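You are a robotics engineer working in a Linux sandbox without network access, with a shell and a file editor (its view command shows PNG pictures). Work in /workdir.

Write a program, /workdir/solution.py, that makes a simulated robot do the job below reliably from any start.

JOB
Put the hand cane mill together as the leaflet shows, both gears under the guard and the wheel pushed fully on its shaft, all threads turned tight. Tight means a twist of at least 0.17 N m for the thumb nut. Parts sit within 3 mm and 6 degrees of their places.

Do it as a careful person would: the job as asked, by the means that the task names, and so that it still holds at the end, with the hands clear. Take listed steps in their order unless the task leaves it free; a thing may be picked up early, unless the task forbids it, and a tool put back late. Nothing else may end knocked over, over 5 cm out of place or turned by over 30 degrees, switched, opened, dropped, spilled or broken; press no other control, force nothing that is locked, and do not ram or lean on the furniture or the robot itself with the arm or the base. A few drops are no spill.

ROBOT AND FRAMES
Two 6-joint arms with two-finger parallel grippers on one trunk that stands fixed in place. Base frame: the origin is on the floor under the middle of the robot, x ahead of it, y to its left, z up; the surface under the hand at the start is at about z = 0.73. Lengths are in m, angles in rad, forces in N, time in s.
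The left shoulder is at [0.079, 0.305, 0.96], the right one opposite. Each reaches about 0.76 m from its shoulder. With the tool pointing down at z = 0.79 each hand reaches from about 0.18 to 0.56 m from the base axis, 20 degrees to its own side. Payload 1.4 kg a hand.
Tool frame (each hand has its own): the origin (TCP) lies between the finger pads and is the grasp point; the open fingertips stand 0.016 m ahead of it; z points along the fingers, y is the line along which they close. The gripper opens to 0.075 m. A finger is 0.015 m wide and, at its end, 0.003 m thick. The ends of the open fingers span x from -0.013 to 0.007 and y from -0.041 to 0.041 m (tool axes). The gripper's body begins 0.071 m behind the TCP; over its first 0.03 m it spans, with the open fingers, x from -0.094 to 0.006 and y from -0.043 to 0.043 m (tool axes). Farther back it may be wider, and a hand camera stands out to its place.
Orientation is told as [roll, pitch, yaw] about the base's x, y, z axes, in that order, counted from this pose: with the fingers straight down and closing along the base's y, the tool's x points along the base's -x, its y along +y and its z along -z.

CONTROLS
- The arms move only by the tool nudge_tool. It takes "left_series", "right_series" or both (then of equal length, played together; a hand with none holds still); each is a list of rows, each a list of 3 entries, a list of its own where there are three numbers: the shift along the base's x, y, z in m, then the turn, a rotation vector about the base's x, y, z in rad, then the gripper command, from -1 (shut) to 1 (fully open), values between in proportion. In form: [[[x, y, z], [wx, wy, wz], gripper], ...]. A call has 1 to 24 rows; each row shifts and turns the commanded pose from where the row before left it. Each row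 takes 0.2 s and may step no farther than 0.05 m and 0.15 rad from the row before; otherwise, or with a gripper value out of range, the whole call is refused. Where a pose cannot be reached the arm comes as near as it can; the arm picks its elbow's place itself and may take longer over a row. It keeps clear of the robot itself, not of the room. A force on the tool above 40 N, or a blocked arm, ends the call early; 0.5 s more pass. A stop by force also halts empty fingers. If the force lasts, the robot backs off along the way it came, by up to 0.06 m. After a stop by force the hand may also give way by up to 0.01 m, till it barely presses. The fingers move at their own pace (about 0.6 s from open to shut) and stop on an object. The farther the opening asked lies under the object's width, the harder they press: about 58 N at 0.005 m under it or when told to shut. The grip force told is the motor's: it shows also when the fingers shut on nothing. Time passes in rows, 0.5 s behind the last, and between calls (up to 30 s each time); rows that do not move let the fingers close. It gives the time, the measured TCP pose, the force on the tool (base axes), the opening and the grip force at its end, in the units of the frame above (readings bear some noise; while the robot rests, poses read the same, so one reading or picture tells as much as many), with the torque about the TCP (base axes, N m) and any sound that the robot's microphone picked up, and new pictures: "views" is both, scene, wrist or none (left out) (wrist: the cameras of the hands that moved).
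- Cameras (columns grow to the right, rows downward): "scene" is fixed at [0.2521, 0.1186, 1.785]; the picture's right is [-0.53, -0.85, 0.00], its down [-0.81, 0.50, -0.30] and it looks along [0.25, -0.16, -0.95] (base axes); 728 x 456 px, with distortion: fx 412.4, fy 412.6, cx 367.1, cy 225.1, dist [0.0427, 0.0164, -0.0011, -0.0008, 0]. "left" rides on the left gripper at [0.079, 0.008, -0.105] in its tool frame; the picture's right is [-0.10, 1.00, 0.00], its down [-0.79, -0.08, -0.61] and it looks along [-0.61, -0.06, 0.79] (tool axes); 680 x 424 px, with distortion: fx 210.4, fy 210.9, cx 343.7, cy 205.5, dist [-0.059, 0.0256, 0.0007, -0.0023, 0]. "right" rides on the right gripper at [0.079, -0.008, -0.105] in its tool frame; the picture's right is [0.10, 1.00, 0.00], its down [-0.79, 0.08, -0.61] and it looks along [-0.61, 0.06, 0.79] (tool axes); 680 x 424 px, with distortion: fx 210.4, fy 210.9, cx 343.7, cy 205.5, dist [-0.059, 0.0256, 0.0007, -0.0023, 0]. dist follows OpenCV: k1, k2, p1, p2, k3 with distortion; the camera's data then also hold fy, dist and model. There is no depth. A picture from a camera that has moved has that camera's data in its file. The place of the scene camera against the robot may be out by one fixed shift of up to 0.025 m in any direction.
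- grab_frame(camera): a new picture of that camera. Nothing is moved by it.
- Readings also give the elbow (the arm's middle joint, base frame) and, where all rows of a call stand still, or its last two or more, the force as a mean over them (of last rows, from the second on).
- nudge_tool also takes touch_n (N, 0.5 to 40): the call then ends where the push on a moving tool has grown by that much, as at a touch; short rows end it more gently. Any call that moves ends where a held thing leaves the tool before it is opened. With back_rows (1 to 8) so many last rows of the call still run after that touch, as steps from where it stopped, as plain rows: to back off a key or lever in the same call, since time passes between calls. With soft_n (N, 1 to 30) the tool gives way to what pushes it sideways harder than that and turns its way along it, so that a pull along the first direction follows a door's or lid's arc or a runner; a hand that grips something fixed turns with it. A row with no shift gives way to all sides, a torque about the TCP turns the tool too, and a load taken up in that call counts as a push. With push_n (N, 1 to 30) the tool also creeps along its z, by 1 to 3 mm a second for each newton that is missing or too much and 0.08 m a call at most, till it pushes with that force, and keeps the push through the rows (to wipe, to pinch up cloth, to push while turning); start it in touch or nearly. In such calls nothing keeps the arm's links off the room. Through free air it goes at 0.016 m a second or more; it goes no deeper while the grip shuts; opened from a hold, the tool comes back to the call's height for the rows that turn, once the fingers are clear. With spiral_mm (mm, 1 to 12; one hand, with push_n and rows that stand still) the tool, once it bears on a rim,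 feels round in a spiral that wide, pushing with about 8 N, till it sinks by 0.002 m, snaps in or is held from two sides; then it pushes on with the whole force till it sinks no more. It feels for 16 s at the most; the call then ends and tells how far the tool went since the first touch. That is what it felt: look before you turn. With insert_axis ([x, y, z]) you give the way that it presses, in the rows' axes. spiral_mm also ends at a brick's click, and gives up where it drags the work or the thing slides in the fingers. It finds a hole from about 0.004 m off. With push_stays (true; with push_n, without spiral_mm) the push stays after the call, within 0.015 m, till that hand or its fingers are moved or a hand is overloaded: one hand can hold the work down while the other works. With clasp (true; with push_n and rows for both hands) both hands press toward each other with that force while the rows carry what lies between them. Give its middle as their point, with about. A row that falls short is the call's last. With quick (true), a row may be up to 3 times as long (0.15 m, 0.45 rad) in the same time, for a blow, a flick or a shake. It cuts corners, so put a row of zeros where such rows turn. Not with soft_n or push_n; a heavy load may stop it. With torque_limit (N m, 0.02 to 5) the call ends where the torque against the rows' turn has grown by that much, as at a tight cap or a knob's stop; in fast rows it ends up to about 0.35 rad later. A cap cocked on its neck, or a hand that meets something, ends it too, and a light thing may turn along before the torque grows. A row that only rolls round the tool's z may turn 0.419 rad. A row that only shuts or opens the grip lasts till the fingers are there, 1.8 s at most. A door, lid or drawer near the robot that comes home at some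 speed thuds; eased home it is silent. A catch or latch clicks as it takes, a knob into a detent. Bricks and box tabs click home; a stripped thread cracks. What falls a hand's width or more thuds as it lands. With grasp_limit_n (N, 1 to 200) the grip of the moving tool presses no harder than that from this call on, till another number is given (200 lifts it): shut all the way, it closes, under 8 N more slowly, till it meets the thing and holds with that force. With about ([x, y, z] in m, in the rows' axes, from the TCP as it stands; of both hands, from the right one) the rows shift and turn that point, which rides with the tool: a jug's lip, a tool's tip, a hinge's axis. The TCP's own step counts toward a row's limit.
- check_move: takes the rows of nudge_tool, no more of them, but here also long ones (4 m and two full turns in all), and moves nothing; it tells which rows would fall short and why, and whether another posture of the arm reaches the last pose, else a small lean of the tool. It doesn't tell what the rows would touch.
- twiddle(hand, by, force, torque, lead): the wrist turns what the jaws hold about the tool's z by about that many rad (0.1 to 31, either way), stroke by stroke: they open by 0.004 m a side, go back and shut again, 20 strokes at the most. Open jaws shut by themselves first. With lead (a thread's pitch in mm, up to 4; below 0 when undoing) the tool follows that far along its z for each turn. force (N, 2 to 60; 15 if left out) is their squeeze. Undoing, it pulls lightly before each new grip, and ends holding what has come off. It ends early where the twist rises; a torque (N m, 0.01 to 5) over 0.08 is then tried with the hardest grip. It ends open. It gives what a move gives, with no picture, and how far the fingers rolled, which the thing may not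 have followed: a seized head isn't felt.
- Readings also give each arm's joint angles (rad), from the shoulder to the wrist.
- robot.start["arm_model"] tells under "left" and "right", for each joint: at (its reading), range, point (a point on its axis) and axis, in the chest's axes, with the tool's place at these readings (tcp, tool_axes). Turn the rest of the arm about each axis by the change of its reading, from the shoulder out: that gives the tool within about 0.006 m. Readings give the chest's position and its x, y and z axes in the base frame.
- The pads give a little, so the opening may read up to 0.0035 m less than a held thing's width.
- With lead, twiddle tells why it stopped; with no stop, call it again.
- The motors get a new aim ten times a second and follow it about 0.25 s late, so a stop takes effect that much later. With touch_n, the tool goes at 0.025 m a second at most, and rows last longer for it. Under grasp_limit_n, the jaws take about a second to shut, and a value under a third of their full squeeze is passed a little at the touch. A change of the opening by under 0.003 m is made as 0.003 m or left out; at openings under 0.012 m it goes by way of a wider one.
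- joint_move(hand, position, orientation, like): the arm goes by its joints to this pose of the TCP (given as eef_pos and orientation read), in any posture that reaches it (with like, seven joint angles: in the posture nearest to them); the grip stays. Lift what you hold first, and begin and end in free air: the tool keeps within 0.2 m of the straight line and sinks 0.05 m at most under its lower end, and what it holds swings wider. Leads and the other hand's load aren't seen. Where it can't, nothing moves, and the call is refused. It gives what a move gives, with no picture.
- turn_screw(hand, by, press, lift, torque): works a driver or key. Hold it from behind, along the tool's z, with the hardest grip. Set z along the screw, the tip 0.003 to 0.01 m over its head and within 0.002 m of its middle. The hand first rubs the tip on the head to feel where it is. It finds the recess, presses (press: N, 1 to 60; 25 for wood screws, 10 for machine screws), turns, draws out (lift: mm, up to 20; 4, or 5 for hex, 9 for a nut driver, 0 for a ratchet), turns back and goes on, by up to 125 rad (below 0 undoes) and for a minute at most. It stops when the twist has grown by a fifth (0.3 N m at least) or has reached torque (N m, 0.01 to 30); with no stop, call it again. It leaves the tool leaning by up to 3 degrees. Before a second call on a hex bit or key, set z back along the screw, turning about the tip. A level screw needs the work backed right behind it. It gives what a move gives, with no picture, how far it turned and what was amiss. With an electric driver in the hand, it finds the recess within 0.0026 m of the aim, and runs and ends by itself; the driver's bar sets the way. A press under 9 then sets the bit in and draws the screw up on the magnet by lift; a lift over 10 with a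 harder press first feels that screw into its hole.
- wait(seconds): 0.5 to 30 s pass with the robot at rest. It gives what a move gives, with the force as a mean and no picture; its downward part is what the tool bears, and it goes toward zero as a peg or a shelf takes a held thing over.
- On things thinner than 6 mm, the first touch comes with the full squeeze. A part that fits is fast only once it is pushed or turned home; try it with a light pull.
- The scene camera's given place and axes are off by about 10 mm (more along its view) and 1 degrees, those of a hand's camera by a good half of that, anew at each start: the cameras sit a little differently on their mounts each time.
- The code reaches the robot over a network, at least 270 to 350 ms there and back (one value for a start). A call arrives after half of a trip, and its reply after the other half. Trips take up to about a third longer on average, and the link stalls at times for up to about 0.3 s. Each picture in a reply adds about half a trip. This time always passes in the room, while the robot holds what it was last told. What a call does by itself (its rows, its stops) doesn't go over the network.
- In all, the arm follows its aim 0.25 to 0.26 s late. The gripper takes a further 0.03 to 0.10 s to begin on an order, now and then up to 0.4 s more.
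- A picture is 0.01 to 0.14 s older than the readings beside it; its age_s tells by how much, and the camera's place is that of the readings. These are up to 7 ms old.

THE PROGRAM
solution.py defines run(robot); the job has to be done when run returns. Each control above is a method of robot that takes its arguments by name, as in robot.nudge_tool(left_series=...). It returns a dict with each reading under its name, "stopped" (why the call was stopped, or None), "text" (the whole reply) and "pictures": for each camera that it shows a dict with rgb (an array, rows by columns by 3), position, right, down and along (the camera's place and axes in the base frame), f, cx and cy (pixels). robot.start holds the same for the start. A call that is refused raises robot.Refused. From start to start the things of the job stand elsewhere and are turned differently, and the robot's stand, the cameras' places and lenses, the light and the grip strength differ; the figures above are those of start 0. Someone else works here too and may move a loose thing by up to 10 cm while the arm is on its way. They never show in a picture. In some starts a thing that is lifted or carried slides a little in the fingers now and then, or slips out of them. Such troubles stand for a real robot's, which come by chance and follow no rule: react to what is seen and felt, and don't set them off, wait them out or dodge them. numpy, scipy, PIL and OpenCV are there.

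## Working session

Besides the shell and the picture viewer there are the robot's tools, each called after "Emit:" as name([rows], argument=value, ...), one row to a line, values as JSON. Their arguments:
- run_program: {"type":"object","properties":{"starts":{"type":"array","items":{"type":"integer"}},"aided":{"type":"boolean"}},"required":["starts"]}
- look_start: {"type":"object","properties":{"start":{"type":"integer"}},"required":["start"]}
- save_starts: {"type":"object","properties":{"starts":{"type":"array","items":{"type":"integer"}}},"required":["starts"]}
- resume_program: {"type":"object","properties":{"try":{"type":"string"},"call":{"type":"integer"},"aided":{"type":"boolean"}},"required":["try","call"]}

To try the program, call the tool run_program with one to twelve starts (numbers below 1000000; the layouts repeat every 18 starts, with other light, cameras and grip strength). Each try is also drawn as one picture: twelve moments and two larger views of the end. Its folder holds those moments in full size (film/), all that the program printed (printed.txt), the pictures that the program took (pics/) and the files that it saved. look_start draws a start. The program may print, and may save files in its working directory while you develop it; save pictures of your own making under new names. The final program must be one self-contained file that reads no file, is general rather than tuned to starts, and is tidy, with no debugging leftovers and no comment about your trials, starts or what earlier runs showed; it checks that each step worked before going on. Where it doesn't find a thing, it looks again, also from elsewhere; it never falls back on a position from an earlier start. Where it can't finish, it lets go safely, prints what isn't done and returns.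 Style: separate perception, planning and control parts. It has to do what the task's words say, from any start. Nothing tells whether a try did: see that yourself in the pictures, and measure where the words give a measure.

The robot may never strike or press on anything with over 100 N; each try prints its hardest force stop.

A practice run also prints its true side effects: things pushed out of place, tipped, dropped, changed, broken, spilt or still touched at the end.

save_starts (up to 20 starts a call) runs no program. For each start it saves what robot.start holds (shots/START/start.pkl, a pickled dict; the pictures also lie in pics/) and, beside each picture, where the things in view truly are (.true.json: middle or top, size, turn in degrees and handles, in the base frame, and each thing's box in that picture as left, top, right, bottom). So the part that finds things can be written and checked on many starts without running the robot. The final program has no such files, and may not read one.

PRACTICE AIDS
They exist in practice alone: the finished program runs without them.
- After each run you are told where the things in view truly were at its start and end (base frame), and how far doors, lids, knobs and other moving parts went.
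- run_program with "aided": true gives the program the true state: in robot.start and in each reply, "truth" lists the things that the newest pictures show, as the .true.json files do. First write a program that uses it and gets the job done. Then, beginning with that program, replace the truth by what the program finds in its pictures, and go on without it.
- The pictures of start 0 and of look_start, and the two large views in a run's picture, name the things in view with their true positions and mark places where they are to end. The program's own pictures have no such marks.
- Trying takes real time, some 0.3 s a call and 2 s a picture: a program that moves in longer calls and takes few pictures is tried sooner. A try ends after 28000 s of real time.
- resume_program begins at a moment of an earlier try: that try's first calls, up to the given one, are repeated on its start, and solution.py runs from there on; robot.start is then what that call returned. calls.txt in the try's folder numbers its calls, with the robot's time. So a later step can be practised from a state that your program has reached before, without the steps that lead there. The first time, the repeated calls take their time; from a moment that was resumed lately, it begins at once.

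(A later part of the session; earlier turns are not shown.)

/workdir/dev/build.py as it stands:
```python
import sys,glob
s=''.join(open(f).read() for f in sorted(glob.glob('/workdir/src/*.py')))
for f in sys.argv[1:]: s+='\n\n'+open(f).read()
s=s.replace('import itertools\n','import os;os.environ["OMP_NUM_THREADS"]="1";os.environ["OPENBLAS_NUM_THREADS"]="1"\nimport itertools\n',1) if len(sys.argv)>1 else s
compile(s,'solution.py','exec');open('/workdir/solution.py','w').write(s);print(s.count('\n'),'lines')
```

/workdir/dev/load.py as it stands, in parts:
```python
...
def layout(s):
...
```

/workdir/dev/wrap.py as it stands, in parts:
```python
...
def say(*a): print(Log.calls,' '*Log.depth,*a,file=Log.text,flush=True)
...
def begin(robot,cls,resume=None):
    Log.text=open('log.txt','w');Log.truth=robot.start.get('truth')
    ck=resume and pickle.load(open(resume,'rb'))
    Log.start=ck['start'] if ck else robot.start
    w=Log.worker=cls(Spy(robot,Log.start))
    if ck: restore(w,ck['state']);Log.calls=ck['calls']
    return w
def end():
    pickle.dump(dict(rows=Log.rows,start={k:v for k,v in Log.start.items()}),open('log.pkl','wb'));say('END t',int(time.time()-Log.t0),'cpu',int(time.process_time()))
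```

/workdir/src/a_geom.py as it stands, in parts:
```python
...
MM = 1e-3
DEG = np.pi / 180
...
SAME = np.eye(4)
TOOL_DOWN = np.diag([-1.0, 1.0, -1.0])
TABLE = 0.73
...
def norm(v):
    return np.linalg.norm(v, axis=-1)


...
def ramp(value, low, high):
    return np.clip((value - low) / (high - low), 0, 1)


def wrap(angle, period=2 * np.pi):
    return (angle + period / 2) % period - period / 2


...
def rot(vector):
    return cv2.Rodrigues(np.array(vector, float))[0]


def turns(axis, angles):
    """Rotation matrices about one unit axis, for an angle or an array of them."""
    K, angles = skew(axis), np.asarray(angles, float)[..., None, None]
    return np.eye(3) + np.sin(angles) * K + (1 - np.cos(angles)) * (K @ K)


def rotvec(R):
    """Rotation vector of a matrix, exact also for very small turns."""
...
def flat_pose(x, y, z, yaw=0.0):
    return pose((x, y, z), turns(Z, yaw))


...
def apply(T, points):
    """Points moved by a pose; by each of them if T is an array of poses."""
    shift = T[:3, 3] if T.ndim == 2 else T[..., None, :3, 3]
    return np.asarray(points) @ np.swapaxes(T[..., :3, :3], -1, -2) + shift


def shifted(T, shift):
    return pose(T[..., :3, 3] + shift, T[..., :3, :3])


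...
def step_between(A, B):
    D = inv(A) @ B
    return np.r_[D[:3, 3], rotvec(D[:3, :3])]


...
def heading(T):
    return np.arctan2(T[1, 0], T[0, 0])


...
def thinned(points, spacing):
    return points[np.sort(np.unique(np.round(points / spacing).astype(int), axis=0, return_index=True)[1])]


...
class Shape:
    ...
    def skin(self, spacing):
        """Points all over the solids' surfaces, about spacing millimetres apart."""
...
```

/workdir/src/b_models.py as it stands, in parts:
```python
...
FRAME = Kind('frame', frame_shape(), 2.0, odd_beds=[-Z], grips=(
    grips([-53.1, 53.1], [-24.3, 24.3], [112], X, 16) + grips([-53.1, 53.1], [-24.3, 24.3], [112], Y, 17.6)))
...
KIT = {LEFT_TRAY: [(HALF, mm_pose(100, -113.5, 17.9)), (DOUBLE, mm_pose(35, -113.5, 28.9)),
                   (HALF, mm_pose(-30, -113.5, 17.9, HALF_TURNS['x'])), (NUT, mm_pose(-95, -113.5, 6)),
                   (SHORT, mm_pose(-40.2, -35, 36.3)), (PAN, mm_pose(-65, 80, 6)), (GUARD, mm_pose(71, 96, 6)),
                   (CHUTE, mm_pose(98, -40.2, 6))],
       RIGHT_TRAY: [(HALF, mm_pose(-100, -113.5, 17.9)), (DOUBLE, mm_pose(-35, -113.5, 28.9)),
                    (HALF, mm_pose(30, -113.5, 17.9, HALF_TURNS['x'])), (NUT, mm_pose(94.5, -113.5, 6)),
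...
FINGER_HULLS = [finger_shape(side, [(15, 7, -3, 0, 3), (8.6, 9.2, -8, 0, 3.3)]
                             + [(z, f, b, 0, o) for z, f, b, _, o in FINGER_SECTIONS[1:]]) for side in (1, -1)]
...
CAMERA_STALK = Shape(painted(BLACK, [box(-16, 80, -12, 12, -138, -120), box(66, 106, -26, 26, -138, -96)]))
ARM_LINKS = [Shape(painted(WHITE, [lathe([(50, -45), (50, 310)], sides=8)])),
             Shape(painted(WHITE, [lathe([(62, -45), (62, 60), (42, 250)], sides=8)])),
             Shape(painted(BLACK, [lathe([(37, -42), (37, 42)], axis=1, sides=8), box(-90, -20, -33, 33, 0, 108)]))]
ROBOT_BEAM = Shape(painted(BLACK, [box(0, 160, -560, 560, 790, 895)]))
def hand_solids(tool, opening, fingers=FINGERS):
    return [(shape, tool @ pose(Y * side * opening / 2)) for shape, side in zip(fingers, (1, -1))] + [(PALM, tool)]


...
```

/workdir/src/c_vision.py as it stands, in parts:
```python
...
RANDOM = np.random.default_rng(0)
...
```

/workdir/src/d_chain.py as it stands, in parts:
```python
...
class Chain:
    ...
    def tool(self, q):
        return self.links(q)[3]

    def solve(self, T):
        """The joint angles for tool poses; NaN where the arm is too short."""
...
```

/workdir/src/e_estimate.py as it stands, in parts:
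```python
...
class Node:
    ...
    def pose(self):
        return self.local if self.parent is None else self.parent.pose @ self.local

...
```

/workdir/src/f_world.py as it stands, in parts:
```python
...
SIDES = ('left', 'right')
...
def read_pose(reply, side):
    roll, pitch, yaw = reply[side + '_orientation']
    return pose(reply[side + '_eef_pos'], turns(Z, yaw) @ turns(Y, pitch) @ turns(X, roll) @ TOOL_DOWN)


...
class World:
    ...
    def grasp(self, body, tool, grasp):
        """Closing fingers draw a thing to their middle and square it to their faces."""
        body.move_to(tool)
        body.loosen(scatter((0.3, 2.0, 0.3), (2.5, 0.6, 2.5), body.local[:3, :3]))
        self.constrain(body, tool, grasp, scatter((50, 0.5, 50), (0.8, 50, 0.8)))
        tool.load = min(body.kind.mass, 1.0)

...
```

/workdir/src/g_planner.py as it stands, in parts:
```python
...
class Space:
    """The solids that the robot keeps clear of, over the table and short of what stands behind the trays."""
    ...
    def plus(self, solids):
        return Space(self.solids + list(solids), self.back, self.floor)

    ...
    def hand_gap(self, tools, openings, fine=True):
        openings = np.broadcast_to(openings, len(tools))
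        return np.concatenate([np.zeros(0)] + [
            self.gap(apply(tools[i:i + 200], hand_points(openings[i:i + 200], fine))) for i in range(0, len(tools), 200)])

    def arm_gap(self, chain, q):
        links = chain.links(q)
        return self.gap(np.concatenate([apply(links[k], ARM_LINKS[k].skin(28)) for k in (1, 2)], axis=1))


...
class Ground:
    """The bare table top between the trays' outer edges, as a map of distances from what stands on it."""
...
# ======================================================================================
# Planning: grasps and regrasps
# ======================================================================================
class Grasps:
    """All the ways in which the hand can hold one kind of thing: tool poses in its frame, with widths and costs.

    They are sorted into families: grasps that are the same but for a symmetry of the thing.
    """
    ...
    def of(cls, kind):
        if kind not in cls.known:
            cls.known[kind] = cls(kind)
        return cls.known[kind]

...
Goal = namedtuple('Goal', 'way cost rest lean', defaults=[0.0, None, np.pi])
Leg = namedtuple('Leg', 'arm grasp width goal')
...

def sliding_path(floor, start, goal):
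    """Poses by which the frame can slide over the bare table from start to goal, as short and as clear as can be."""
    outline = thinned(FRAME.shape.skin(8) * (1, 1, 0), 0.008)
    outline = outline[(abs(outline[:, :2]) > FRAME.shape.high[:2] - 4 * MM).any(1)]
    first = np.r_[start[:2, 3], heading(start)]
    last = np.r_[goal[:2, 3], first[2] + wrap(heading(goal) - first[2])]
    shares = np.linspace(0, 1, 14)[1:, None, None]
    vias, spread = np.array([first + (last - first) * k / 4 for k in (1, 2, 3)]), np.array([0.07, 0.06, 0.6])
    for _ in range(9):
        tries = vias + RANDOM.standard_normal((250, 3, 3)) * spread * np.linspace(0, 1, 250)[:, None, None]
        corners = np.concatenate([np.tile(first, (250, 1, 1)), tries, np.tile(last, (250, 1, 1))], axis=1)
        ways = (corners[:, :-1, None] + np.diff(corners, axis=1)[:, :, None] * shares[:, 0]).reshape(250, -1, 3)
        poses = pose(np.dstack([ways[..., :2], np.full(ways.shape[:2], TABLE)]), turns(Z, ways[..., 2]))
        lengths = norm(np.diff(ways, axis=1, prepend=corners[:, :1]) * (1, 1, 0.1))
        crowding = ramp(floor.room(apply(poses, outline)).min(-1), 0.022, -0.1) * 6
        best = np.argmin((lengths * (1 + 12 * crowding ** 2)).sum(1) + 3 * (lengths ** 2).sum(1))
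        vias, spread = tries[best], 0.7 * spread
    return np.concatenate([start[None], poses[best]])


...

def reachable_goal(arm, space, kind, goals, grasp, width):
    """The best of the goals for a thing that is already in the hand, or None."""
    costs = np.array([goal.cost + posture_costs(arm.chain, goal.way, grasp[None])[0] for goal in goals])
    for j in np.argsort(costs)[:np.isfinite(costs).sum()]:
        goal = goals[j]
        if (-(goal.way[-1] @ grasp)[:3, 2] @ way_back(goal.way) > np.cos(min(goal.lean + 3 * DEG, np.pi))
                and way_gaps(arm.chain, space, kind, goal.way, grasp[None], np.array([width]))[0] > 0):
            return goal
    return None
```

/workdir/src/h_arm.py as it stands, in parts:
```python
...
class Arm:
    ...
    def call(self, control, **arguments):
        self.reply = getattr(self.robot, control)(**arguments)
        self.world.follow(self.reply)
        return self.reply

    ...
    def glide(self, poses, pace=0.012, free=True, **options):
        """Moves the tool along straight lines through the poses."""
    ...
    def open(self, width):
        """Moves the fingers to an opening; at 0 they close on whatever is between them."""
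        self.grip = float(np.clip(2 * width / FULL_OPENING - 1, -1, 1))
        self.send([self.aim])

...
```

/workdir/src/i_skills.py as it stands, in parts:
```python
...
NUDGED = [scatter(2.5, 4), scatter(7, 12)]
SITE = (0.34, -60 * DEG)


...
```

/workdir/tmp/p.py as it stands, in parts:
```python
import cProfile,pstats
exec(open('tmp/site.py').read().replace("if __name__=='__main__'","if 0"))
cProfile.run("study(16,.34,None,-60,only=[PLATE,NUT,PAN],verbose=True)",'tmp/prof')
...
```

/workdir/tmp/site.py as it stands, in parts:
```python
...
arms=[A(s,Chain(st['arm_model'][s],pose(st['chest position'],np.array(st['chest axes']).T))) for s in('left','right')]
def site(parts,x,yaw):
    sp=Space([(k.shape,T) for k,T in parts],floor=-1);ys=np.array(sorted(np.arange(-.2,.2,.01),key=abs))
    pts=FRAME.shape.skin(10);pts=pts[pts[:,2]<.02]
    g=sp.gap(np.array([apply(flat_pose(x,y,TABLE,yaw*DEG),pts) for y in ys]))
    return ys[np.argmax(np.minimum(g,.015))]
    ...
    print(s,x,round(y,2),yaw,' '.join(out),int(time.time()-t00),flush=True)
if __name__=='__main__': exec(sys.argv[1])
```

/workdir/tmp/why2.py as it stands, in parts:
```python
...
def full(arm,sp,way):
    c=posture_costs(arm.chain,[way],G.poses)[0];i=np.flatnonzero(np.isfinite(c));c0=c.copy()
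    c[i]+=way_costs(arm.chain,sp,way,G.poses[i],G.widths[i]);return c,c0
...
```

```bash
cd /workdir; cut -c1-230 runs/009_start0/log.txt | head -90
```

```text
0  survey
0   look scene lef1:69/508 rig2:64/356 fra0:63/412 lon15:62/100 gea9:58/85 sho7:58/101 top16:76/92 jui8:67/154 han17:70/159 dou4:43/44 dou12:58/49 hal3:42/39 hal5:58/36 hal11:59/41
0   look left lef1:67/477 fra0:65/486 sho7:65/95 rig2:70/288 jui8:74/143 dou4:43/80 han17:54/61 hal5:47/55 top16:73/86 hal3:69/58 lon15:66/115 thu6:83/28
0   look right rig2:72/449 fra0:68/128 lef1:68/403 lon15:62/80 han17:71/148 gea9:62/138 sho7:63/120 dou12:54/78 jui8:67/141 hal11:43/59 hal13:54/33 dou4:67/96 hal3:63/62 thu14:77/29 hal5:67/57 thu6:72/38
0   inspect [0.55 0.24 0.73] 0.26
1     > l 14 p [436.6  143.16 942.96] lag [1.17 0.28 0.18] [ 0.46 -0.1  -0.32] F [ 0.8 -1.8  0. ] w 74.9
2    look left lef1:73/492 fra0:72/109 gea9:64/185 sho7:72/151 jui8:71/244 dou4:45/91 hal3:32/69 hal5:65/76 thu6:85/43
2   inspect [0.54 0.07 0.73] 0.24
3     > l 7 p [415.71  26.3  928.31] lag [-0.55 -1.35 -1.72] [-0.44  0.36 -0.15] F [-1.9  1.8 -0.3] w 74.9
4    look left fra0:67/399 lef1:80/490 hal3:56/89 gea9:80/75 dou4:73/80
4   inspect [0.55 0.24 0.73] 0.17
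5     > l 8 p [477.   176.25 869.02] lag [0.34 0.37 0.41] [-0.06  0.09  0.27] F [ 0.1 -0.1  0.7] w 74.9
6    look left lef1:74/429 gea9:63/156 sho7:70/160 jui8:67/301 dou4:57/102 hal5:69/103 hal3:38/23
6   _turn_frame_right
6    = [np.float64(0.4220507380649143), np.float64(0.3952698422678796)]
6   search feed_chute10  [0.54 0.07 0.73] 0.32
6    -> fit 0.38/544 LOST [-0. -0.  1.]
6   inspect [ 0.55 -0.39  0.73] 0.26
7     > l 14 p [308.54 372.3  966.19] lag [-0.62 -0.05  2.11] [-0.    0.02  0.57] F [ 0.8  0.9 -0.3] w 74.9
8     > r 15 p [ 479.08 -390.13  981.52] lag [ 1.6  -0.34 -0.41] [ 0.1  -0.19 -0.38] F [-3.8  1.5 -2.2] w 74.9
9    look right rig2:78/555 lon15:72/207 han17:71/317 top16:75/136 dou12:54/76 hal11:67/84 hal13:69/59 thu14:85/32
9   inspect [ 0.54 -0.24  0.73] 0.24
10     > r 7 p [ 487.32 -265.6   961.56] lag [-1.72  0.17  0.19] [-0.07 -0.15  0.64] F [-3.  -0.7 -1.6] w 74.9
11    look right rig2:81/495 lon15:67/128 fra0:61/359 han17:75/226 top16:69/113 dou12:66/82 hal11:57/74 hal13:68/65 thu14:74/27
11   inspect [ 0.55 -0.39  0.73] 0.17
12     > r 7 p [ 506.74 -374.34  895.25] lag [-0.09 -1.09 -1.16] [-0.32  0.37 -0.39] F [ 1.3 -0.6  1.5] w 74.9
13    look right rig2:75/498 lon15:63/254 han17:73/383 top16:77/149 dou12:61/141 hal13:68/88 thu14:80/45 hal11:63/37
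13   _turn_frame_right
13    = [np.float64(0.6101373402450314), np.float64(0.48339335992317056)]
13  CHECKPOINT survey call 13 t 26 cpu 14
13  locate feed_chute10
13   inspect [0.53 0.14 0.78] 0.15 
14     > r 13 p [ 286.97 -312.07  966.95] lag [-0.93  1.72  1.75] [0.28 0.5  0.42] F [ 2.3 -1.   0.4] w 74.9
15     > l 11 p [494.46 190.84 912.28] lag [ 0.21  0.03 -1.19] [-0.18  0.2  -0.17] F [-3.4 -0.7 -1. ] w 74.9
16    look left lef1:72/421 fra0:69/485 sho7:71/283 rig2:74/280 gea9:64/126 jui8:61/215 lon15:64/122 dou4:58/105 han17:66/72 hal3:70/101 top16:67/61 hal5:69/72 dou12:75/135 hal11:78/121 hal13:79/34
16   search feed_chute10  [0.53 0.14 0.78] 0.15
16    -> fit 0.43/120 LOST [-0. -0.  1.]
17    > l 12 p [309.85 371.02 967.87] lag [-1.93  1.15  0.48] [ 0.64  0.32 -0.79] F [2.5 0.1 0.2] w 74.9
18   look scene lef1:68/545 rig2:65/361 fra0:62/415 lon15:67/102 gea9:60/82 sho7:60/88 top16:79/94 jui8:69/146 han17:75/158 dou4:46/44 dou12:51/48 hal3:46/41 hal5:61/35 hal11:56/41 hal13:59/20
18   search feed_chute10  [0.53 0.14 0.78] 0.15
18    -> fit 0.52/74 [643.76 100.61 729.93] [ 0.06 -0.82  0.57]
18   inspect [0.61 0.1  0.74] 0.1 
20     > r 31 p [561.07  60.26 828.17] lag [ 1.63  2.11 -1.39] [ 0.68 -0.31  0.2 ] F [-2.1 -2.9  0.1] w 74.9
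21    look right lef1:51/251 gea9:49/339 fee10:22/182L fra0:61/461 sho7:63/79 jui8:49/45 dou4:64/52 hal3:64/41 hal5:61/31
21   search feed_chute10  [0.61 0.1  0.74] 0.15
21    -> fit 0.69/218 [566.84  98.87 739.62] [ 0.01 -0.8   0.6 ]
21  slide_frame
21   take frame0 right w16 g[ 53.1  -25.55 117.87] z[-0.    0.21 -0.98] to [ 0.34 -0.02  0.73]
22     > r 1 p [564.43  56.52 827.42] lag [-0.5 -1.   0.8] [-0.11  0.5  -0.33] F [ 0.9  0.3 -0.1] w 36.9
23     > r 24 p [ 504.48 -147.01  896.13] lag [-1.18 -3.6  -0.26] [ 0.47  0.21 -0.5 ] F [-4.5 -2.4 -1. ] w 36.9
24    look right rig2:69/476 lon15:65/256 lef1:70/406 gea9:59/278 han17:72/246 top16:77/177 fee10:65/187 dou12:75/154 hal11:78/117 jui8:62/250 hal13:80/58 *fra0:67/469
25     > r 1 p [ 501.96 -152.12  893.9 ] lag [1.06 1.36 1.98] [ 0.39 -0.35  0.1 ] F [5.2 1.8 0.5] w 36.9
26     > r 1 p [ 504.78 -150.85  897.44] lag [-1.74  0.06 -1.62] [0.23 0.22 0.1 ] F [-3.4 -0.6 -0.5] w 36.9
27     > r 1 p [ 501.58 -151.45  893.61] lag [1.45 0.68 2.2 ] [-0.08 -0.13  0.05] F [-2.9 -1.1 -0.8] w 36.9
28     > r 1 p [ 504.39 -150.28  897.24] lag [-1.35 -0.49 -1.47] [-0.27  0.32  0.  ] F [-4.7 -1.6 -0.7] w 36.9
29     > r 1 p [ 502.   -150.88  894.78] lag [1.04 0.12 1.04] [-0.08 -0.13  0.  ] F [2.6 1.  1.1] w 36.9
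30     > r 4 p [ 501.6  -151.34  872.82] lag [ 1.44  0.59 -1.4 ] [-0.09 -0.14  0.08] F [1.  0.5 1.8] w 36.9
31    look right rig2:65/451 lon15:64/273 lef1:70/385 gea9:58/327 han17:72/254 top16:78/183 fee10:71/169 dou12:76/254 hal11:79/169 jui8:60/187 hal13:78/46 *fra0:68/501
32     > r 4 p [ 503.72 -150.75  849.66] lag [-0.76 -0.12  0.14] [-0.08 -0.23  0.08] F [ 2.4  0.6 -0.6] w 36.9
33    look right rig2:65/427 lon15:58/301 lef1:63/313 han17:69/270 gea9:58/331 top16:78/179 fee10:69/170 hal11:79/195 dou12:75/175 jui8:62/102 *fra0:69/488
34     > r 1 p [ 502.   -150.51  845.97] lag [ 1.1  -0.25  1.93] [ 0.25 -0.05 -0.  ] F [ 4.   1.9 -1.1] w 36.9
35     > r 1 p [ 504.69 -149.93  847.83] lag [-1.6  -0.85  0.03] [0.16 0.32 0.02] F [-1.6 -0.5 -1. ] w 36.9
36     > r 1 p [ 503.87 -150.61  847.51] lag [-0.79 -0.16  0.32] [-0.06  0.13  0.1 ] F [-1.2 -1.1 -1. ] w 36.9
37     > r 1 p [ 503.16 -151.    847.53] lag [-0.09  0.24  0.32] [-0.03  0.01  0.11] F [2.6 1.4 0.1] w 36.9
38     > r 1 p [ 502.58 -150.7   847.25] lag [ 0.58 -0.24  0.38] [ 0.1  -0.02 -0.23] F [-0.6 -0.3  0. ] w 16.0
39    > r 8 p [ 468.41 -147.2   848.12] lag [-18.05   0.41   5.75] [-0.31  3.55  5.84] F [  9.7   0.8 -10.5] w 16.0
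40    > r 10 p [ 404.97 -147.44  854.22] lag [-9.47  3.68  0.06] [1.35 2.07 1.08] F [ 5.1 -5.   0.4] w 17.5
41    > r 9 p [ 396.89 -127.93  868.12] lag [-50.55  13.78 -13.59] [ 3.53 12.48  7.13] F [ 12.9 -15.8  15.3] w 19.4
42    > r 17 p [ 377.36 -103.11  879.95] lag [-70.41  32.7  -24.28] [ 9.66 19.72  6.17] F [ 13.9 -21.2  26.3] w 17.5
43    !! nudge_tool stopped in row 15 (right hand): the force on the tool passed its limit at 43 N (the readings are from after the stop); the commanded pose is now the measured one [] 
43    TROUBLE send the right arm stopped: stopped in row 15 (right hand): the force on the tool passed its limit at 43 N (the readings are from after the stop); the commanded pose is now the measured one
43   TROUBLE slide_frame the right arm stopped: stopped in row 15 (right hand): the force on the tool passed its limit at 43 N (the readings are from after the stop); the commanded pose is now the measured one
43  Traceback (most recent call last):
  File "solution.py", line 2086, in run
    w.slide_frame();checkpoint(w,'site')
    ~~~~~~~~~~~~~^^
  File "solution.py", line 2046, in g
    try: r=f(self,*a,**k)
           ~^^^^^^^^^^^^^
  File "solution.py", line 1988, in slide_frame
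    arm.glide(shifted(way[-1:] @ inv(frame.local), lead), free=False)
    ~~~~~~~~~^^^^^^^^^^^^^^^^^^^^^^^^^^^^^^^^^^^^^^^^^^^^^^^^^^^^^^^^
  File "solution.py", line 1774, in glide
    self.move([postures], pace, free, **options)
    ~~~~~~~~~^^^^^^^^^^^^^^^^^^^^^^^^^^^^^^^^^^^
  File "solution.py", line 1760, in move
    self.send(aims[1:], **options)
    ~~~~~~~~~^^^^^^^^^^^^^^^^^^^^^
  File "solution.py", line 2046, in g
    try: r=f(self,*a,**k)
```

```bash
cd /workdir && grep -v ' > ' runs/009_start4/log.txt | grep -v 'look ' | cut -c1-200 | head -70
```

```text
0  survey
0   inspect [0.61 0.48 0.73] 0.26
2   inspect [0.55 0.34 0.73] 0.24
4   inspect [0.61 0.48 0.73] 0.17
6   _turn_frame_right
6    = [np.float64(0.4617400142214398), np.float64(0.5051988557909293)]
6   search feed_chute10  [0.55 0.34 0.73] 0.32
6    -> fit 0.33/634 LOST [-0. -0.  1.]
6   inspect [ 0.58 -0.13  0.73] 0.26
9   inspect [0.54 0.03 0.73] 0.24
11   inspect [ 0.58 -0.13  0.73] 0.17
13   _turn_frame_right
13    = [np.float64(0.4733177964156298), np.float64(0.38700136038914906)]
13  CHECKPOINT survey call 13 t 28 cpu 14
13  locate gear_guard9
13   inspect [0.7  0.41 0.81] 0.15 
16   search gear_guard9  [0.7  0.41 0.81] 0.15
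16    -> fit 0.66/146 [701.46 415.71 737.2 ] [-0.  0.  1.]
16  locate feed_chute10
16   inspect [0.58 0.38 0.77] 0.15 
18   search feed_chute10  [0.58 0.38 0.77] 0.15
18    -> fit 0.41/211 LOST [-0. -0.  1.]
20   search feed_chute10  [0.58 0.38 0.77] 0.15
20    -> fit 0.47/116 LOST [-0. -0.  1.]
20   inspect [0.58 0.38 0.77] 0.15 
22   search feed_chute10  [0.58 0.38 0.77] 0.15
22    -> fit 0.46/224 LOST [-0. -0.  1.]
22   inspect [0.58 0.38 0.77] 0.15 
24   search feed_chute10  [0.58 0.38 0.77] 0.15
24    -> fit 0.39/183 LOST [-0. -0.  1.]
24   inspect [0.58 0.38 0.77] 0.15 
26   search feed_chute10  [0.58 0.38 0.77] 0.15
26    -> fit 0.51/237 [517.01 456.8  728.5 ] [-0.99 -0.    0.14]
26  slide_frame
26   take frame0 left w16 g[-53.1 -24.3 118. ] z[-0.  0. -1.] to [0.34 0.11 0.73]
43   let_go left frame0 0.016
46   inspect [0.36 0.12 0.77] 0.2
49   take frame0 left w16 g[-53.1 -24.3 118. ] z[-0.  0. -1.] to [0.34 0.1  0.73]
69   let_go left frame0 0.016
72   inspect [0.35 0.12 0.77] 0.2
75   take frame0 left w16 g[-53.1 -24.3 118. ] z[-0.  0. -1.] to [0.34 0.1  0.73]
92   let_go left frame0 0.016
95   inspect [0.35 0.12 0.77] 0.2
98   take frame0 left w16 g[-53.1 -24.3 118. ] z[-0.  0. -1.] to [0.34 0.1  0.73]
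117   let_go left frame0 0.016
120   inspect [0.35 0.12 0.77] 0.2
123   take frame0 left w16 g[-53.1 -24.3 118. ] z[-0.  0. -1.] to [0.34 0.1  0.73]
143   let_go left frame0 0.016
147   inspect [0.35 0.12 0.77] 0.2
150   take frame0 left w16 g[-53.1 -24.3 118. ] z[-0.  0. -1.] to [0.34 0.1  0.73]
169   let_go left frame0 0.016
172   inspect [0.35 0.12 0.77] 0.2
175  CHECKPOINT site call 175 t 176 cpu 50
175  END t 176 cpu 50
```

```bash
cd /workdir && cat > tmp/ctl.py <<'E'
exec(open('dev/load.py').read())
L=pickle.load(open(sys.argv[1],'rb'));st=L['start']
cmd={s:read_pose(st,s) for s in SIDES};prev=dict(cmd)
for r in L['rows']:
    if r['kind']!='nudge_tool': continue
    for s in SIDES:
        rows=r['args'].get(s+'_series')
        if not rows: continue
        c0=cmd[s]
        for p,w,g in rows: cmd[s]=pose(cmd[s][:3,3]+p,rot(w)@cmd[s][:3,:3])
        m=read_pose(r['reply'],s)
        if int(sys.argv[2])<=r['call']<=int(sys.argv[3]): print(r['call'],s[0],len(rows),'dcmd',(cmd[s]-c0)[:3,3]*1e3,'dmeas',(m-prev[s])[:3,3]*1e3,'cmd-meas',(cmd[s]-m)[:3,3]*1e3,rotvec(cmd[s][:3,:3]@m[:3,:3].T)/DEG,'dq',(np.array(r['reply'][s+'_joint angles'])-jp)/DEG if 'jp' in dir() else '',r['reply']['clock'])
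        prev[s]=m;jp=np.array(r['reply'][s+'_joint angles'])
        if r['reply']['stopped']: cmd[s]=m
E
python tmp/ctl.py runs/009_start0/log.pkl 20 38; python tmp/ctl.py runs/009_start4/log.pkl 49 60
```

```text
20 r 7 dcmd [  40.5    89.53 -116.73] dmeas [  40.9   88.4 -115.8] cmd-meas [ 0.5   2.56 -1.02] [ 0.27 -0.49  0.38] dq [  4.58  23.32   0.   -10.89 -15.99   0.23  -9.74] 58.8
22 r 1 dcmd [0. 0. 0.] dmeas [ 0.5  1.  -0.8] cmd-meas [ 0.    1.56 -0.22] [0.16 0.01 0.06] dq [ 0.    0.    0.    0.4  -0.92  0.   -0.29] 64.5
23 r 24 dcmd [ -55.08 -204.7    66.94] dmeas [ -54.4 -202.1   68. ] cmd-meas [-0.68 -1.04 -1.28] [-0.16  0.16 -0.25] dq [-20.91 -10.08   0.    -8.08  42.23   5.27 117.4 ] 70.5
25 r 1 dcmd [-1.14 -4.44 -0.92] dmeas [-2.2 -5.8 -2.9] cmd-meas [0.38 0.32 0.7 ] [ 0.23 -0.19 -0.15] dq [-0.69 -0.63  0.    1.6  -0.52 -0.29  0.  ] 72.6
26 r 1 dcmd [0.8  1.02 1.49] dmeas [2.8 1.3 3.6] cmd-meas [-1.62  0.04 -1.41] [ 0.36  0.12 -0.07] dq [ 0.11  0.11  0.   -0.92  0.23  0.    0.11] 73.6
27 r 1 dcmd [-1.31  0.07 -1.19] dmeas [-3.2 -0.6 -3.8] cmd-meas [0.26 0.71 1.2 ] [ 0.23 -0.07 -0.04] dq [-0.11 -0.52  0.    1.72 -0.92 -0.4  -0.11] 74.8
28 r 1 dcmd [1.08 0.54 1.68] dmeas [2.8 1.2 3.7] cmd-meas [-1.46  0.05 -0.82] [-0.02  0.28 -0.06] dq [ 0.    0.23  0.   -1.2   0.52  0.    0.  ] 75.9
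29 r 1 dcmd [-1.02 -0.36 -1.1 ] dmeas [-2.4 -0.6 -2.5] cmd-meas [-0.08  0.29  0.58] [-0.04  0.07 -0.05] dq [ 0.   -0.11  0.    0.69 -0.11  0.    0.  ] 76.9
30 r 4 dcmd [  0.78   0.16 -23.55] dmeas [ -0.4  -0.4 -21.9] cmd-meas [ 1.1   0.85 -1.07] [-0.1  -0.04  0.02] dq [ 0.    0.29  0.    4.53 -4.81  0.    0.  ] 78.6
32 r 4 dcmd [  1.44   0.68 -22.96] dmeas [  2.2   0.8 -23.1] cmd-meas [ 0.34  0.72 -0.93] [-0.19 -0.27  0.11] dq [ 0.    1.6   0.    2.46 -4.01  0.    0.11] 81.2
34 r 1 dcmd [-1.    0.45 -1.67] dmeas [-2.1  0.7 -3.6] cmd-meas [1.44 0.48 1.  ] [ 0.07 -0.32  0.11] dq [ 0.17 -0.4   0.    1.49 -1.2   0.17  0.  ] 83.3
35 r 1 dcmd [ 0.83 -0.19  1.44] dmeas [2.7 0.6 1.9] cmd-meas [-0.43 -0.31  0.54] [0.16 0.02 0.13] dq [ 0.    0.11  0.   -0.46  0.    0.    0.  ] 84.3
36 r 1 dcmd [-1.19 -0.64  0.02] dmeas [-0.8 -0.7 -0.3] cmd-meas [-0.83 -0.26  0.86] [0.06 0.07 0.22] dq [-0.06  0.    0.    0.06  0.11 -0.29  0.  ] 85.4
37 r 1 dcmd [-0.59 -0.12  0.24] dmeas [-0.7 -0.4  0. ] cmd-meas [-0.72  0.03  1.1 ] [0.05 0.04 0.31] dq [-0.11 -0.11  0.    0.11  0.    0.    0.  ] 86.4
38 r 1 dcmd [0. 0. 0.] dmeas [-0.6  0.3 -0.3] cmd-meas [-0.12 -0.27  1.4 ] [0.16 0.02 0.05] dq [ 0.11  0.    0.    0.11  0.    0.11 -0.23] 87.7
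50 l 1 dcmd [0. 0. 0.] dmeas [0.  0.1 0.8] cmd-meas [-2.04  1.66  0.48] [-0.17  0.23 -0.19] dq [ 0.11 -0.17  0.    0.    0.    0.   -0.11] 124.6
51 l 7 dcmd [ -0.29  33.28 -75.84] dmeas [ -3.   35.1 -73.6] cmd-meas [ 0.66 -0.15 -1.76] [-0.42  0.37 -0.1 ] dq [-9.8  10.49  0.    6.02 -4.18 -7.62 -4.81] 127.0
53 l 1 dcmd [ 2.66 -1.55 -3.21] dmeas [ 1.7 -0.7 -4.3] cmd-meas [ 1.62 -1.   -0.67] [-0.46 -0.13 -0.01] dq [-0.29  1.43  0.   -0.63  0.   -0.4   0.11] 129.4
54 l 1 dcmd [ 0.72 -0.63  0.81] dmeas [ 1.2 -0.3  0.6] cmd-meas [ 1.14 -1.33 -0.45] [-0.33 -0.25  0.05] dq [ 0.    0.    0.   -0.11 -0.11  0.   -0.11] 130.5
55 l 4 dcmd [ -0.16  -0.37 -19.71] dmeas [  0.1  -0.2 -19.5] cmd-meas [ 0.88 -1.49 -0.66] [-0.13 -0.16  0.1 ] dq [ 0.11  1.49  0.    3.04 -4.7   0.11  0.11] 132.2
57 l 2 dcmd [ -0.28  -0.58 -17.94] dmeas [ -1.1  -0.4 -16.5] cmd-meas [ 1.7  -1.68 -2.1 ] [ 0.06 -0.15 -0.02] dq [ 0.06  1.49  0.    2.18 -3.78  0.    0.11] 134.6
59 l 1 dcmd [ 0.46 -0.45 -3.4 ] dmeas [ 0.3 -0.9 -4.6] cmd-meas [ 1.85 -1.23 -0.9 ] [ 0.04 -0.23 -0.09] dq [ 0.11  0.69  0.    0.29 -0.92  0.    0.  ] 136.9
60 l 1 dcmd [0.12 0.35 0.89] dmeas [-0.4 -0.5  0.2] cmd-meas [ 2.37 -0.38 -0.21] [-0.08 -0.16 -0.08] dq [ 0.29 -0.06  0.    0.    0.    0.17  0.06] 138.1
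```

View /workdir/runs/009_start0/film.png

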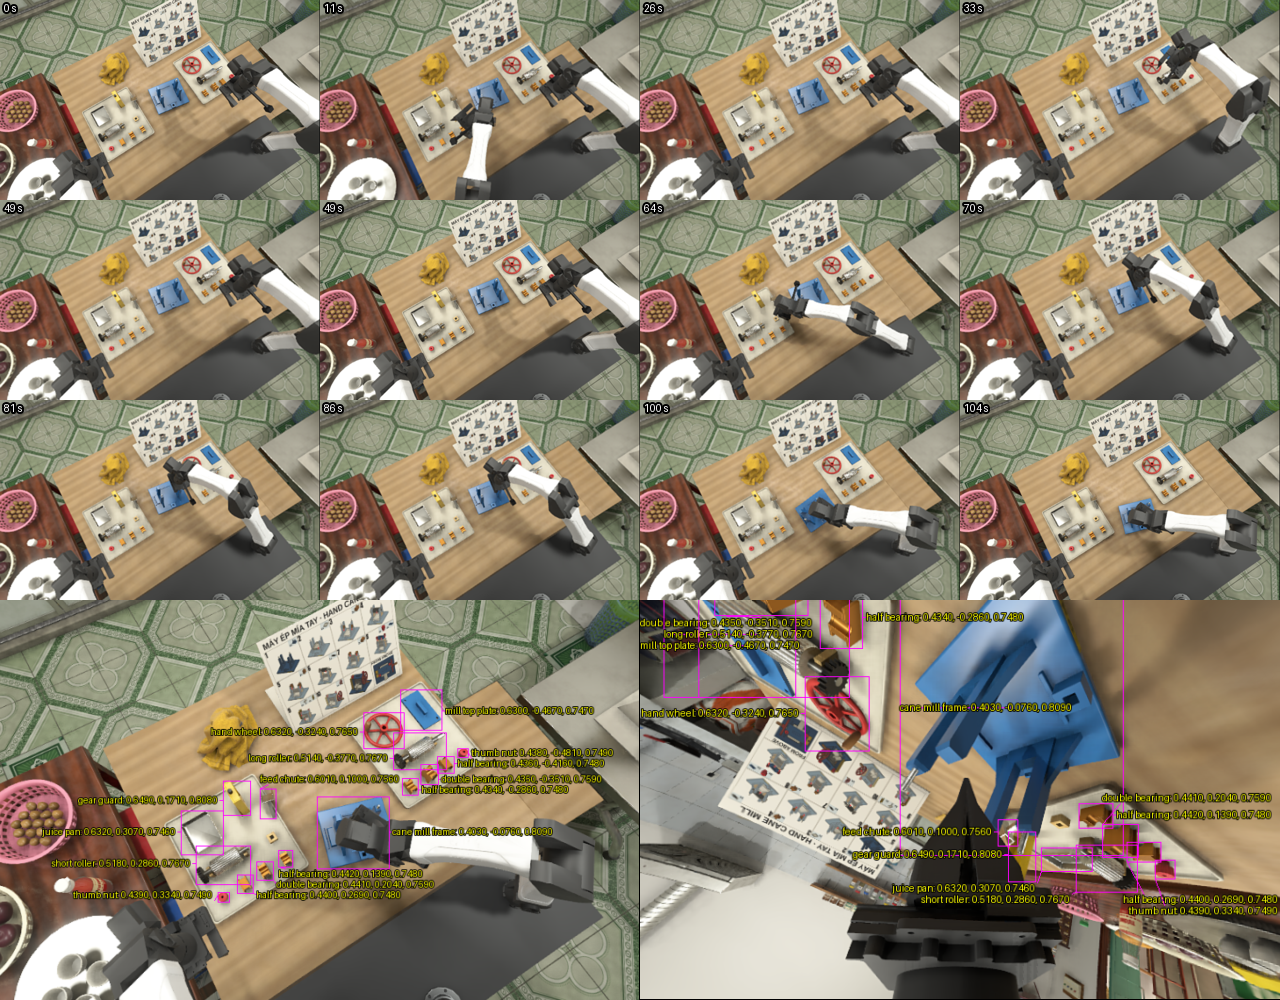

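```bash
cd /workdir && cat > dev/ex8.py <<'E'
def run(robot):
    w=begin(robot,Worker);out=[]
    try:
        rng=np.random.default_rng(0)
        for a,T in ((w.arms[0],pose((.35,.1,.88),turns(Z,-.5)@turns(Y,-.2)@TOOL_DOWN)),(w.arms[1],pose((.38,-.15,.95),turns(Z,.5)@turns(Y,-.5)@TOOL_DOWN@turns(Z,.6)))):
            a.glide([T],.03)
            for style in 'ABCDEF':
                off=np.zeros(3)
                for k in range(14):
                    new=rng.standard_normal(3)*.001;d=new-off;off=new
                    rows=dict(A=[d],B=[d]+[0*d]*4,C=[d/5]*5,D=[d/3]*3+[0*d]*2,E=[d+.005*Z,-.002*Z,-.002*Z,-.001*Z],
                      F=[d+np.array([.003,.003,.002]),np.array([-.0055,-.0005,-.004]),np.array([.0005,-.0045,.0035]),np.array([.0035,.0005,-.0025]),np.array([-.0005,.0025,.0015]),np.array([-.001,-.001,-.0005])])[style]
                    r=a.call('nudge_tool',**{a.side+'_series':[[x.tolist(),[0,0,0],1.0] for x in rows]});p=read_pose(r,a.side)
                    p2=read_pose(a.call('wait',seconds=.5),a.side) if k%3==0 else None
                    out.append((a.side,style,off,d,p,p2))
            a.aim=a.tool.q;a.glide([a.chain.tool(a.home)],.03)
    except Exception as e: say(traceback.format_exc());print('failed',e)
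    finally: end();pickle.dump(out,open('out.pkl','wb'))
E
python dev/build.py dev/wrap.py dev/ex8.py
```

```text
2097 lines
```

Emit:
run_program(starts=[7], aided=true)

```text
start 7: the program ran to its end; ended at 382 s after 232 calls; force stops 0; side effects: none; picture: runs/010_start7/film.png
truly, at the start (base frame, m): cane mill frame middle [0.501, 0.013, 0.809], turned -75.0 degrees; juice pan middle [0.635, 0.405, 0.746], turned -90.0 degrees; half bearing middle [0.468, 0.167, 0.742], turned -62.0 degrees; double bearing middle [0.442, 0.305, 0.759], turned -90.0 degrees; half bearing middle [0.442, 0.37, 0.748], turned -90.0 degrees; half bearing middle [0.442, -0.186, 0.748], turned -89.0 degrees; double bearing middle [0.443, -0.251, 0.759], turned -89.0 degrees; half bearing middle [0.444, -0.316, 0.748], turned -89.0 degrees; short roller middle [0.521, 0.386, 0.767], turned 180.0 degrees; long roller middle [0.522, -0.278, 0.767], turned -179.0 degrees; gear guard middle [0.65, 0.268, 0.808], turned -90.0 degrees; mill top plate middle [0.638, -0.368, 0.747], turned 1.0 degrees; hand wheel middle [0.64, -0.225, 0.765], turned 61.0 degrees; feed chute middle [0.584, 0.227, 0.752], turned 96.0 degrees; thumb nut middle [0.442, 0.435, 0.749], turned -90.0 degrees; thumb nut middle [0.445, -0.381, 0.749], turned -89.0 degrees
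truly, at the end (base frame, m): cane mill frame middle [0.501, 0.013, 0.809], turned -75.0 degrees; juice pan middle [0.635, 0.405, 0.746], turned -90.0 degrees; half bearing middle [0.468, 0.167, 0.742], turned -62.0 degrees; double bearing middle [0.442, 0.305, 0.759], turned -90.0 degrees; half bearing middle [0.442, 0.37, 0.748], turned -90.0 degrees; half bearing middle [0.442, -0.186, 0.748], turned -89.0 degrees; double bearing middle [0.443, -0.251, 0.759], turned -89.0 degrees; half bearing middle [0.444, -0.316, 0.748], turned -89.0 degrees; short roller middle [0.521, 0.386, 0.767], turned 180.0 degrees; long roller middle [0.522, -0.278, 0.767], turned -179.0 degrees; gear guard middle [0.65, 0.268, 0.808], turned -90.0 degrees; mill top plate middle [0.638, -0.368, 0.747], turned 1.0 degrees; hand wheel middle [0.64, -0.225, 0.765], turned 61.0 degrees; feed chute middle [0.584, 0.227, 0.752], turned 96.0 degrees; thumb nut middle [0.442, 0.435, 0.749], turned -90.0 degrees; thumb nut middle [0.445, -0.381, 0.749], turned -89.0 degrees
```

```bash
cd /workdir && python - <<'E'
exec(open('dev/load.py').read())
O=pickle.load(open('runs/010_start7/out.pkl','rb'))
for s in SIDES:
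  for st in 'ABCDEF':
    R=[o for o in O if o[0]==s and o[1]==st]
    e=np.array([o[4][:3,3]-o[2] for o in R])*1e3;d=np.array([o[3] for o in R])*1e3;e-=e.mean(0)
    r=np.array([rotvec(o[4][:3,:3]@R[0][4][:3,:3].T) for o in R])/DEG
    c=np.array([(o[5]-o[4])[:3,3] for o in R if o[5] is not None])*1e3
    print(s,st,'std',e.std(0),'slope',(e*d).sum(0)/(d*d).sum(0),'rot std',r.std(0),'creep',np.sqrt((c**2).mean(0)))
E
```

```text
left A std [0.72 0.6  0.64] slope [-0.06 -0.03 -0.11] rot std [0.11 0.14 0.1 ] creep [0.08 0.04 0.  ]
left B std [0.58 0.49 0.53] slope [-0.08 -0.1  -0.08] rot std [0.12 0.14 0.15] creep [0.04 0.   0.04]
left C std [0.62 0.67 0.64] slope [ 0.07 -0.13 -0.12] rot std [0.11 0.21 0.1 ] creep [0.15 0.33 0.24]
left D std [0.59 0.54 0.65] slope [-0.02 -0.03 -0.28] rot std [0.08 0.14 0.09] creep [0.08 0.04 0.  ]
left E std [0.33 0.44 0.4 ] slope [ 0.    0.08 -0.02] rot std [0.03 0.05 0.13] creep [0.04 0.04 0.12]
left F std [0.43 0.52 0.4 ] slope [ 0.03  0.05 -0.01] rot std [0.07 0.04 0.04] creep [0.08 0.   0.08]
right A std [0.63 0.47 0.49] slope [-0.2  -0.09 -0.18] rot std [0.08 0.07 0.16] creep [0.08 0.06 0.09]
right B std [0.43 0.37 0.4 ] slope [-0.06 -0.24 -0.06] rot std [0.06 0.1  0.11] creep [0.06 0.   0.06]
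right C std [0.82 0.47 0.66] slope [-0.37 -0.02 -0.32] rot std [0.08 0.12 0.13] creep [0.09 0.   0.08]
right D std [0.57 0.51 0.55] slope [-0.05 -0.09 -0.12] rot std [0.07 0.13 0.15] creep [0.06 0.06 0.06]
right E std [0.27 0.28 0.48] slope [-0.01  0.01 -0.2 ] rot std [0.05 0.08 0.15] creep [0.08 0.06 0.09]
right F std [0.33 0.51 0.47] slope [-0.03  0.09  0.13] rot std [0.08 0.09 0.12] creep [0.1  0.41 0.09]
```

```bash
cd /workdir && python - <<'E'
s=open('src/g_planner.py').read()
i=s.index("def sliding_path(");j=s.index("def reachable_goal(")
s=s[:i]+'''def work_site(floor):
    """A place for the frame near the robot's middle, turned so that the hands reach all its seats."""
    sites = np.array([flat_pose(SITE_X, y, TABLE, SITE_YAW) for y in sorted(np.arange(-0.2, 0.2, 0.01), key=abs)])
    return sites[np.minimum(floor.room(apply(sites, FRAME.shape.skin(10))).min(1), 0.015).argmax()]


def frame_path(floor, start, goal):
    """Poses by which the frame can go over the bare table from start to goal, as short and as clear as can be."""
    outline = thinned(FRAME.shape.skin(8) * (1, 1, 0), 0.008)
    outline = outline[(abs(outline[:, :2]) > FRAME.shape.high[:2] - 4 * MM).any(1)]
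    first = np.r_[start[:2, 3], heading(start)]
    last = np.r_[goal[:2, 3], first[2] + wrap(heading(goal) - first[2])]
    shares = np.linspace(0, 1, 14)[1:, None]
    vias, spread = np.array([first + (last - first) * k / 4 for k in (1, 2, 3)]), np.array([0.07, 0.06, 0.6])
    for _ in range(12):
        tries = vias + RANDOM.standard_normal((200, 3, 3)) * spread * np.linspace(0, 1, 200)[:, None, None]
        corners = np.concatenate([np.tile(first, (200, 1, 1)), tries, np.tile(last, (200, 1, 1))], axis=1)
        ways = (corners[:, :-1, None] + np.diff(corners, axis=1)[:, :, None] * shares).reshape(200, -1, 3)
        poses = pose(np.dstack([ways[..., :2], np.full(ways.shape[:2], TABLE)]), turns(Z, ways[..., 2]))
        lengths = norm(np.diff(ways, axis=1, prepend=corners[:, :1]) * (1, 1, 0.1))
        crowding = np.maximum(0.022 - floor.room(apply(poses, outline)).min(-1), 0) / 0.02
        turning = abs(np.diff(ways[..., 2], prepend=first[2])) * ramp(abs(ways[..., 0] - 0.39), 0.03, 0.2)
        best = np.argmin((lengths * (1 + 12 * crowding ** 2 + 3 * lengths) + 0.15 * turning).sum(1))
        vias, spread = tries[best], 0.75 * spread
    return np.concatenate([start[None], poses[best]])


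def carrying_legs(arms, space, path):
    """For each arm a grasp on a post, such that together they carry the frame as far along the path as they can."""
    grasps, options = Grasps.of(FRAME), []
    usable = np.flatnonzero((grasps.poses[:, 2, 2] < -0.5)
                            & (Space([(FRAME.shape, SAME)], floor=-1).hand_gap(grasps.poses, grasps.widths + 0.014) > 4 * MM))
    poses, widths = grasps.poses[usable], grasps.widths[usable] + 0.02
    strains = []
    for arm in arms:
        q = arm.chain.solve(path[:, None] @ poses)
        strain = np.maximum(arm.chain.strain(q), arm.chain.strain(arm.chain.solve(shifted(path[:, None] @ poses, 0.035 * Z))))
        strain[1:][~(abs(np.diff(q, axis=0)).max(-1) < 0.5)] = np.inf
        strains.append(np.maximum.accumulate(strain))
    counts = np.minimum((strains[0] < 1.3).sum(0)[:, None], (strains[1] < 1.3).sum(0))
    done = np.r_[0, np.cumsum([norm(step_between(A, B) * (1, 1, 0, 0, 0, 0.15)) for A, B in zip(path, path[1:])])]
    left, right = np.indices(counts.shape)
    middles = (poses[left, :2, 3] + poses[right, :2, 3]) / 2
    costs = (30 * (done[-1] - done[counts - 1]) + 2 * (counts < len(path)) + 20 * norm(middles)
             + strains[0][counts - 1, left] + strains[1][counts - 1, right] + 2 * (poses[left, 2, 2] + poses[right, 2, 2]))
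    costs[(counts < 4) | (abs(middles[..., 0]) > 0.02)] = np.inf
    apart = {}
    for i, j in zip(*np.unravel_index(np.argsort(costs, axis=None)[:np.isfinite(costs).sum()], costs.shape)):
        if i not in apart:
            hand = Space(hand_solids(poses[i], widths[i], FINGER_HULLS) + [(CAMERA_STALK, poses[i])], floor=-1)
            apart[i] = np.isfinite(costs[i])
            apart[i][apart[i]] = hand.hand_gap(poses[apart[i]], widths[apart[i]], False) > 0.02
        way = path[:counts[i, j]]
        if apart[i][j] and _clear_together(arms, space, way, poses[[i, j]], widths[[i, j]]):
            return [Leg(arm, poses[g], grasps.widths[usable[g]], Goal(way)) for arm, g in zip(arms, (i, j))]
    return None


def _clear_together(arms, space, way, grasps, openings):
    for T in way[np.linspace(len(way) - 1, 0, 5).astype(int)]:
        postures = [arm.chain.solve(T @ grasp) for arm, grasp in zip(arms, grasps)]
        for this, other in ((0, 1), (1, 0)):
            links = list(zip(ARM_LINKS, arms[other].chain.links(postures[other])))
            room = space.plus(links[1:])
            if min(room.hand_gap((T @ grasps[this])[None], openings[this], False)[0],
                   room.arm_gap(arms[this].chain, postures[this][None])[0]) < 0.015:
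                return False
    return True


'''+s[j:]
s=s.replace('''# Planning: grasps and regrasps
# ======================================================================================
''','''# Planning: grasps and regrasps
# ======================================================================================
SITE_X, SITE_YAW = 0.34, -60 * DEG


''')
open('src/g_planner.py','w').write(s)
s=open('src/i_skills.py').read().replace("SITE = (0.34, -60 * DEG)\n","");open('src/i_skills.py','w').write(s)
E
cat > tmp/carry.py <<'E'
exec(open('tmp/site.py').read().replace("if __name__=='__main__'","if 0"))
for s in eval(sys.argv[1]):
    parts,F=layout(s);sp=Space([(ROBOT_BEAM,SAME)]+[(a.shape,b) for a,b in parts],.79);fl=Ground(sp,[B(k,T) for k,T in parts if k in KIT]);S=work_site(fl);t=time.time();out=[]
    for k in range(6):
        path=frame_path(fl,F,S);room=fl.room(apply(path,FRAME.shape.skin(10))).min()
        legs=carrying_legs(arms,sp,path)
        if not legs: out.append('none');break
        F=legs[0].goal.way[-1];out.append('(%.2f %.2f %d r%d t%d/%d)'%(*F[:2,3],heading(F)/DEG,room*1e3,*[np.arccos(-l.grasp[2,2])/DEG for l in legs]))
        if len(legs[0].goal.way)==len(path): break
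    print(s,round(heading(layout(s)[1])/DEG),*out,round(time.time()-t,1),flush=True)
E
python tmp/carry.py "range(0,18,2)" > tmp/o1 & python tmp/carry.py "range(1,18,2)" > tmp/o2; wait; cat tmp/o1 tmp/o2
```

```text
0 -98 (0.34 -0.02 -59 r16 t54/24) 2.2
2 -168 none 1.6
4 -14 none 1.6
6 107 (0.42 -0.06 54 r20 t42/24) (0.36 -0.01 -40 r37 t54/17) (0.34 0.00 -59 r37 t11/17) 6.3
8 -23 (0.34 0.00 -59 r20 t36/54) 2.0
10 -12 (0.34 0.07 -59 r21 t0/54) 2.0
12 88 (0.41 0.05 31 r21 t11/54) (0.36 0.01 -42 r21 t36/29) (0.34 0.00 -59 r38 t11/17) 5.8
14 8 (0.37 0.12 -39 r15 t36/54) (0.34 0.08 -60 r15 t6/17) 3.2
16 -111 (0.34 0.09 -60 r15 t17/36) 1.6
1 -63 (0.34 0.00 -59 r26 t36/29) 2.2
3 70 none 2.0
5 163 none 1.9
7 -75 (0.34 0.00 -59 r21 t24/30) 1.9
9 -120 (0.34 0.00 -60 r22 t29/42) 1.9
11 117 (0.42 0.08 65 r15 t42/29) (0.39 0.07 23 r15 t48/6) (0.34 0.00 -59 r15 t11/54) 8.1
13 75 (0.41 0.11 25 r17 t11/54) (0.36 0.07 -41 r17 t36/29) (0.34 0.04 -60 r17 t11/11) 6.9
15 -148 (0.34 0.00 -59 r30 t29/42) 1.9
17 179 (0.40 0.02 -124 r24 t54/17) (0.34 0.00 -59 r24 t11/36) 4.2
```

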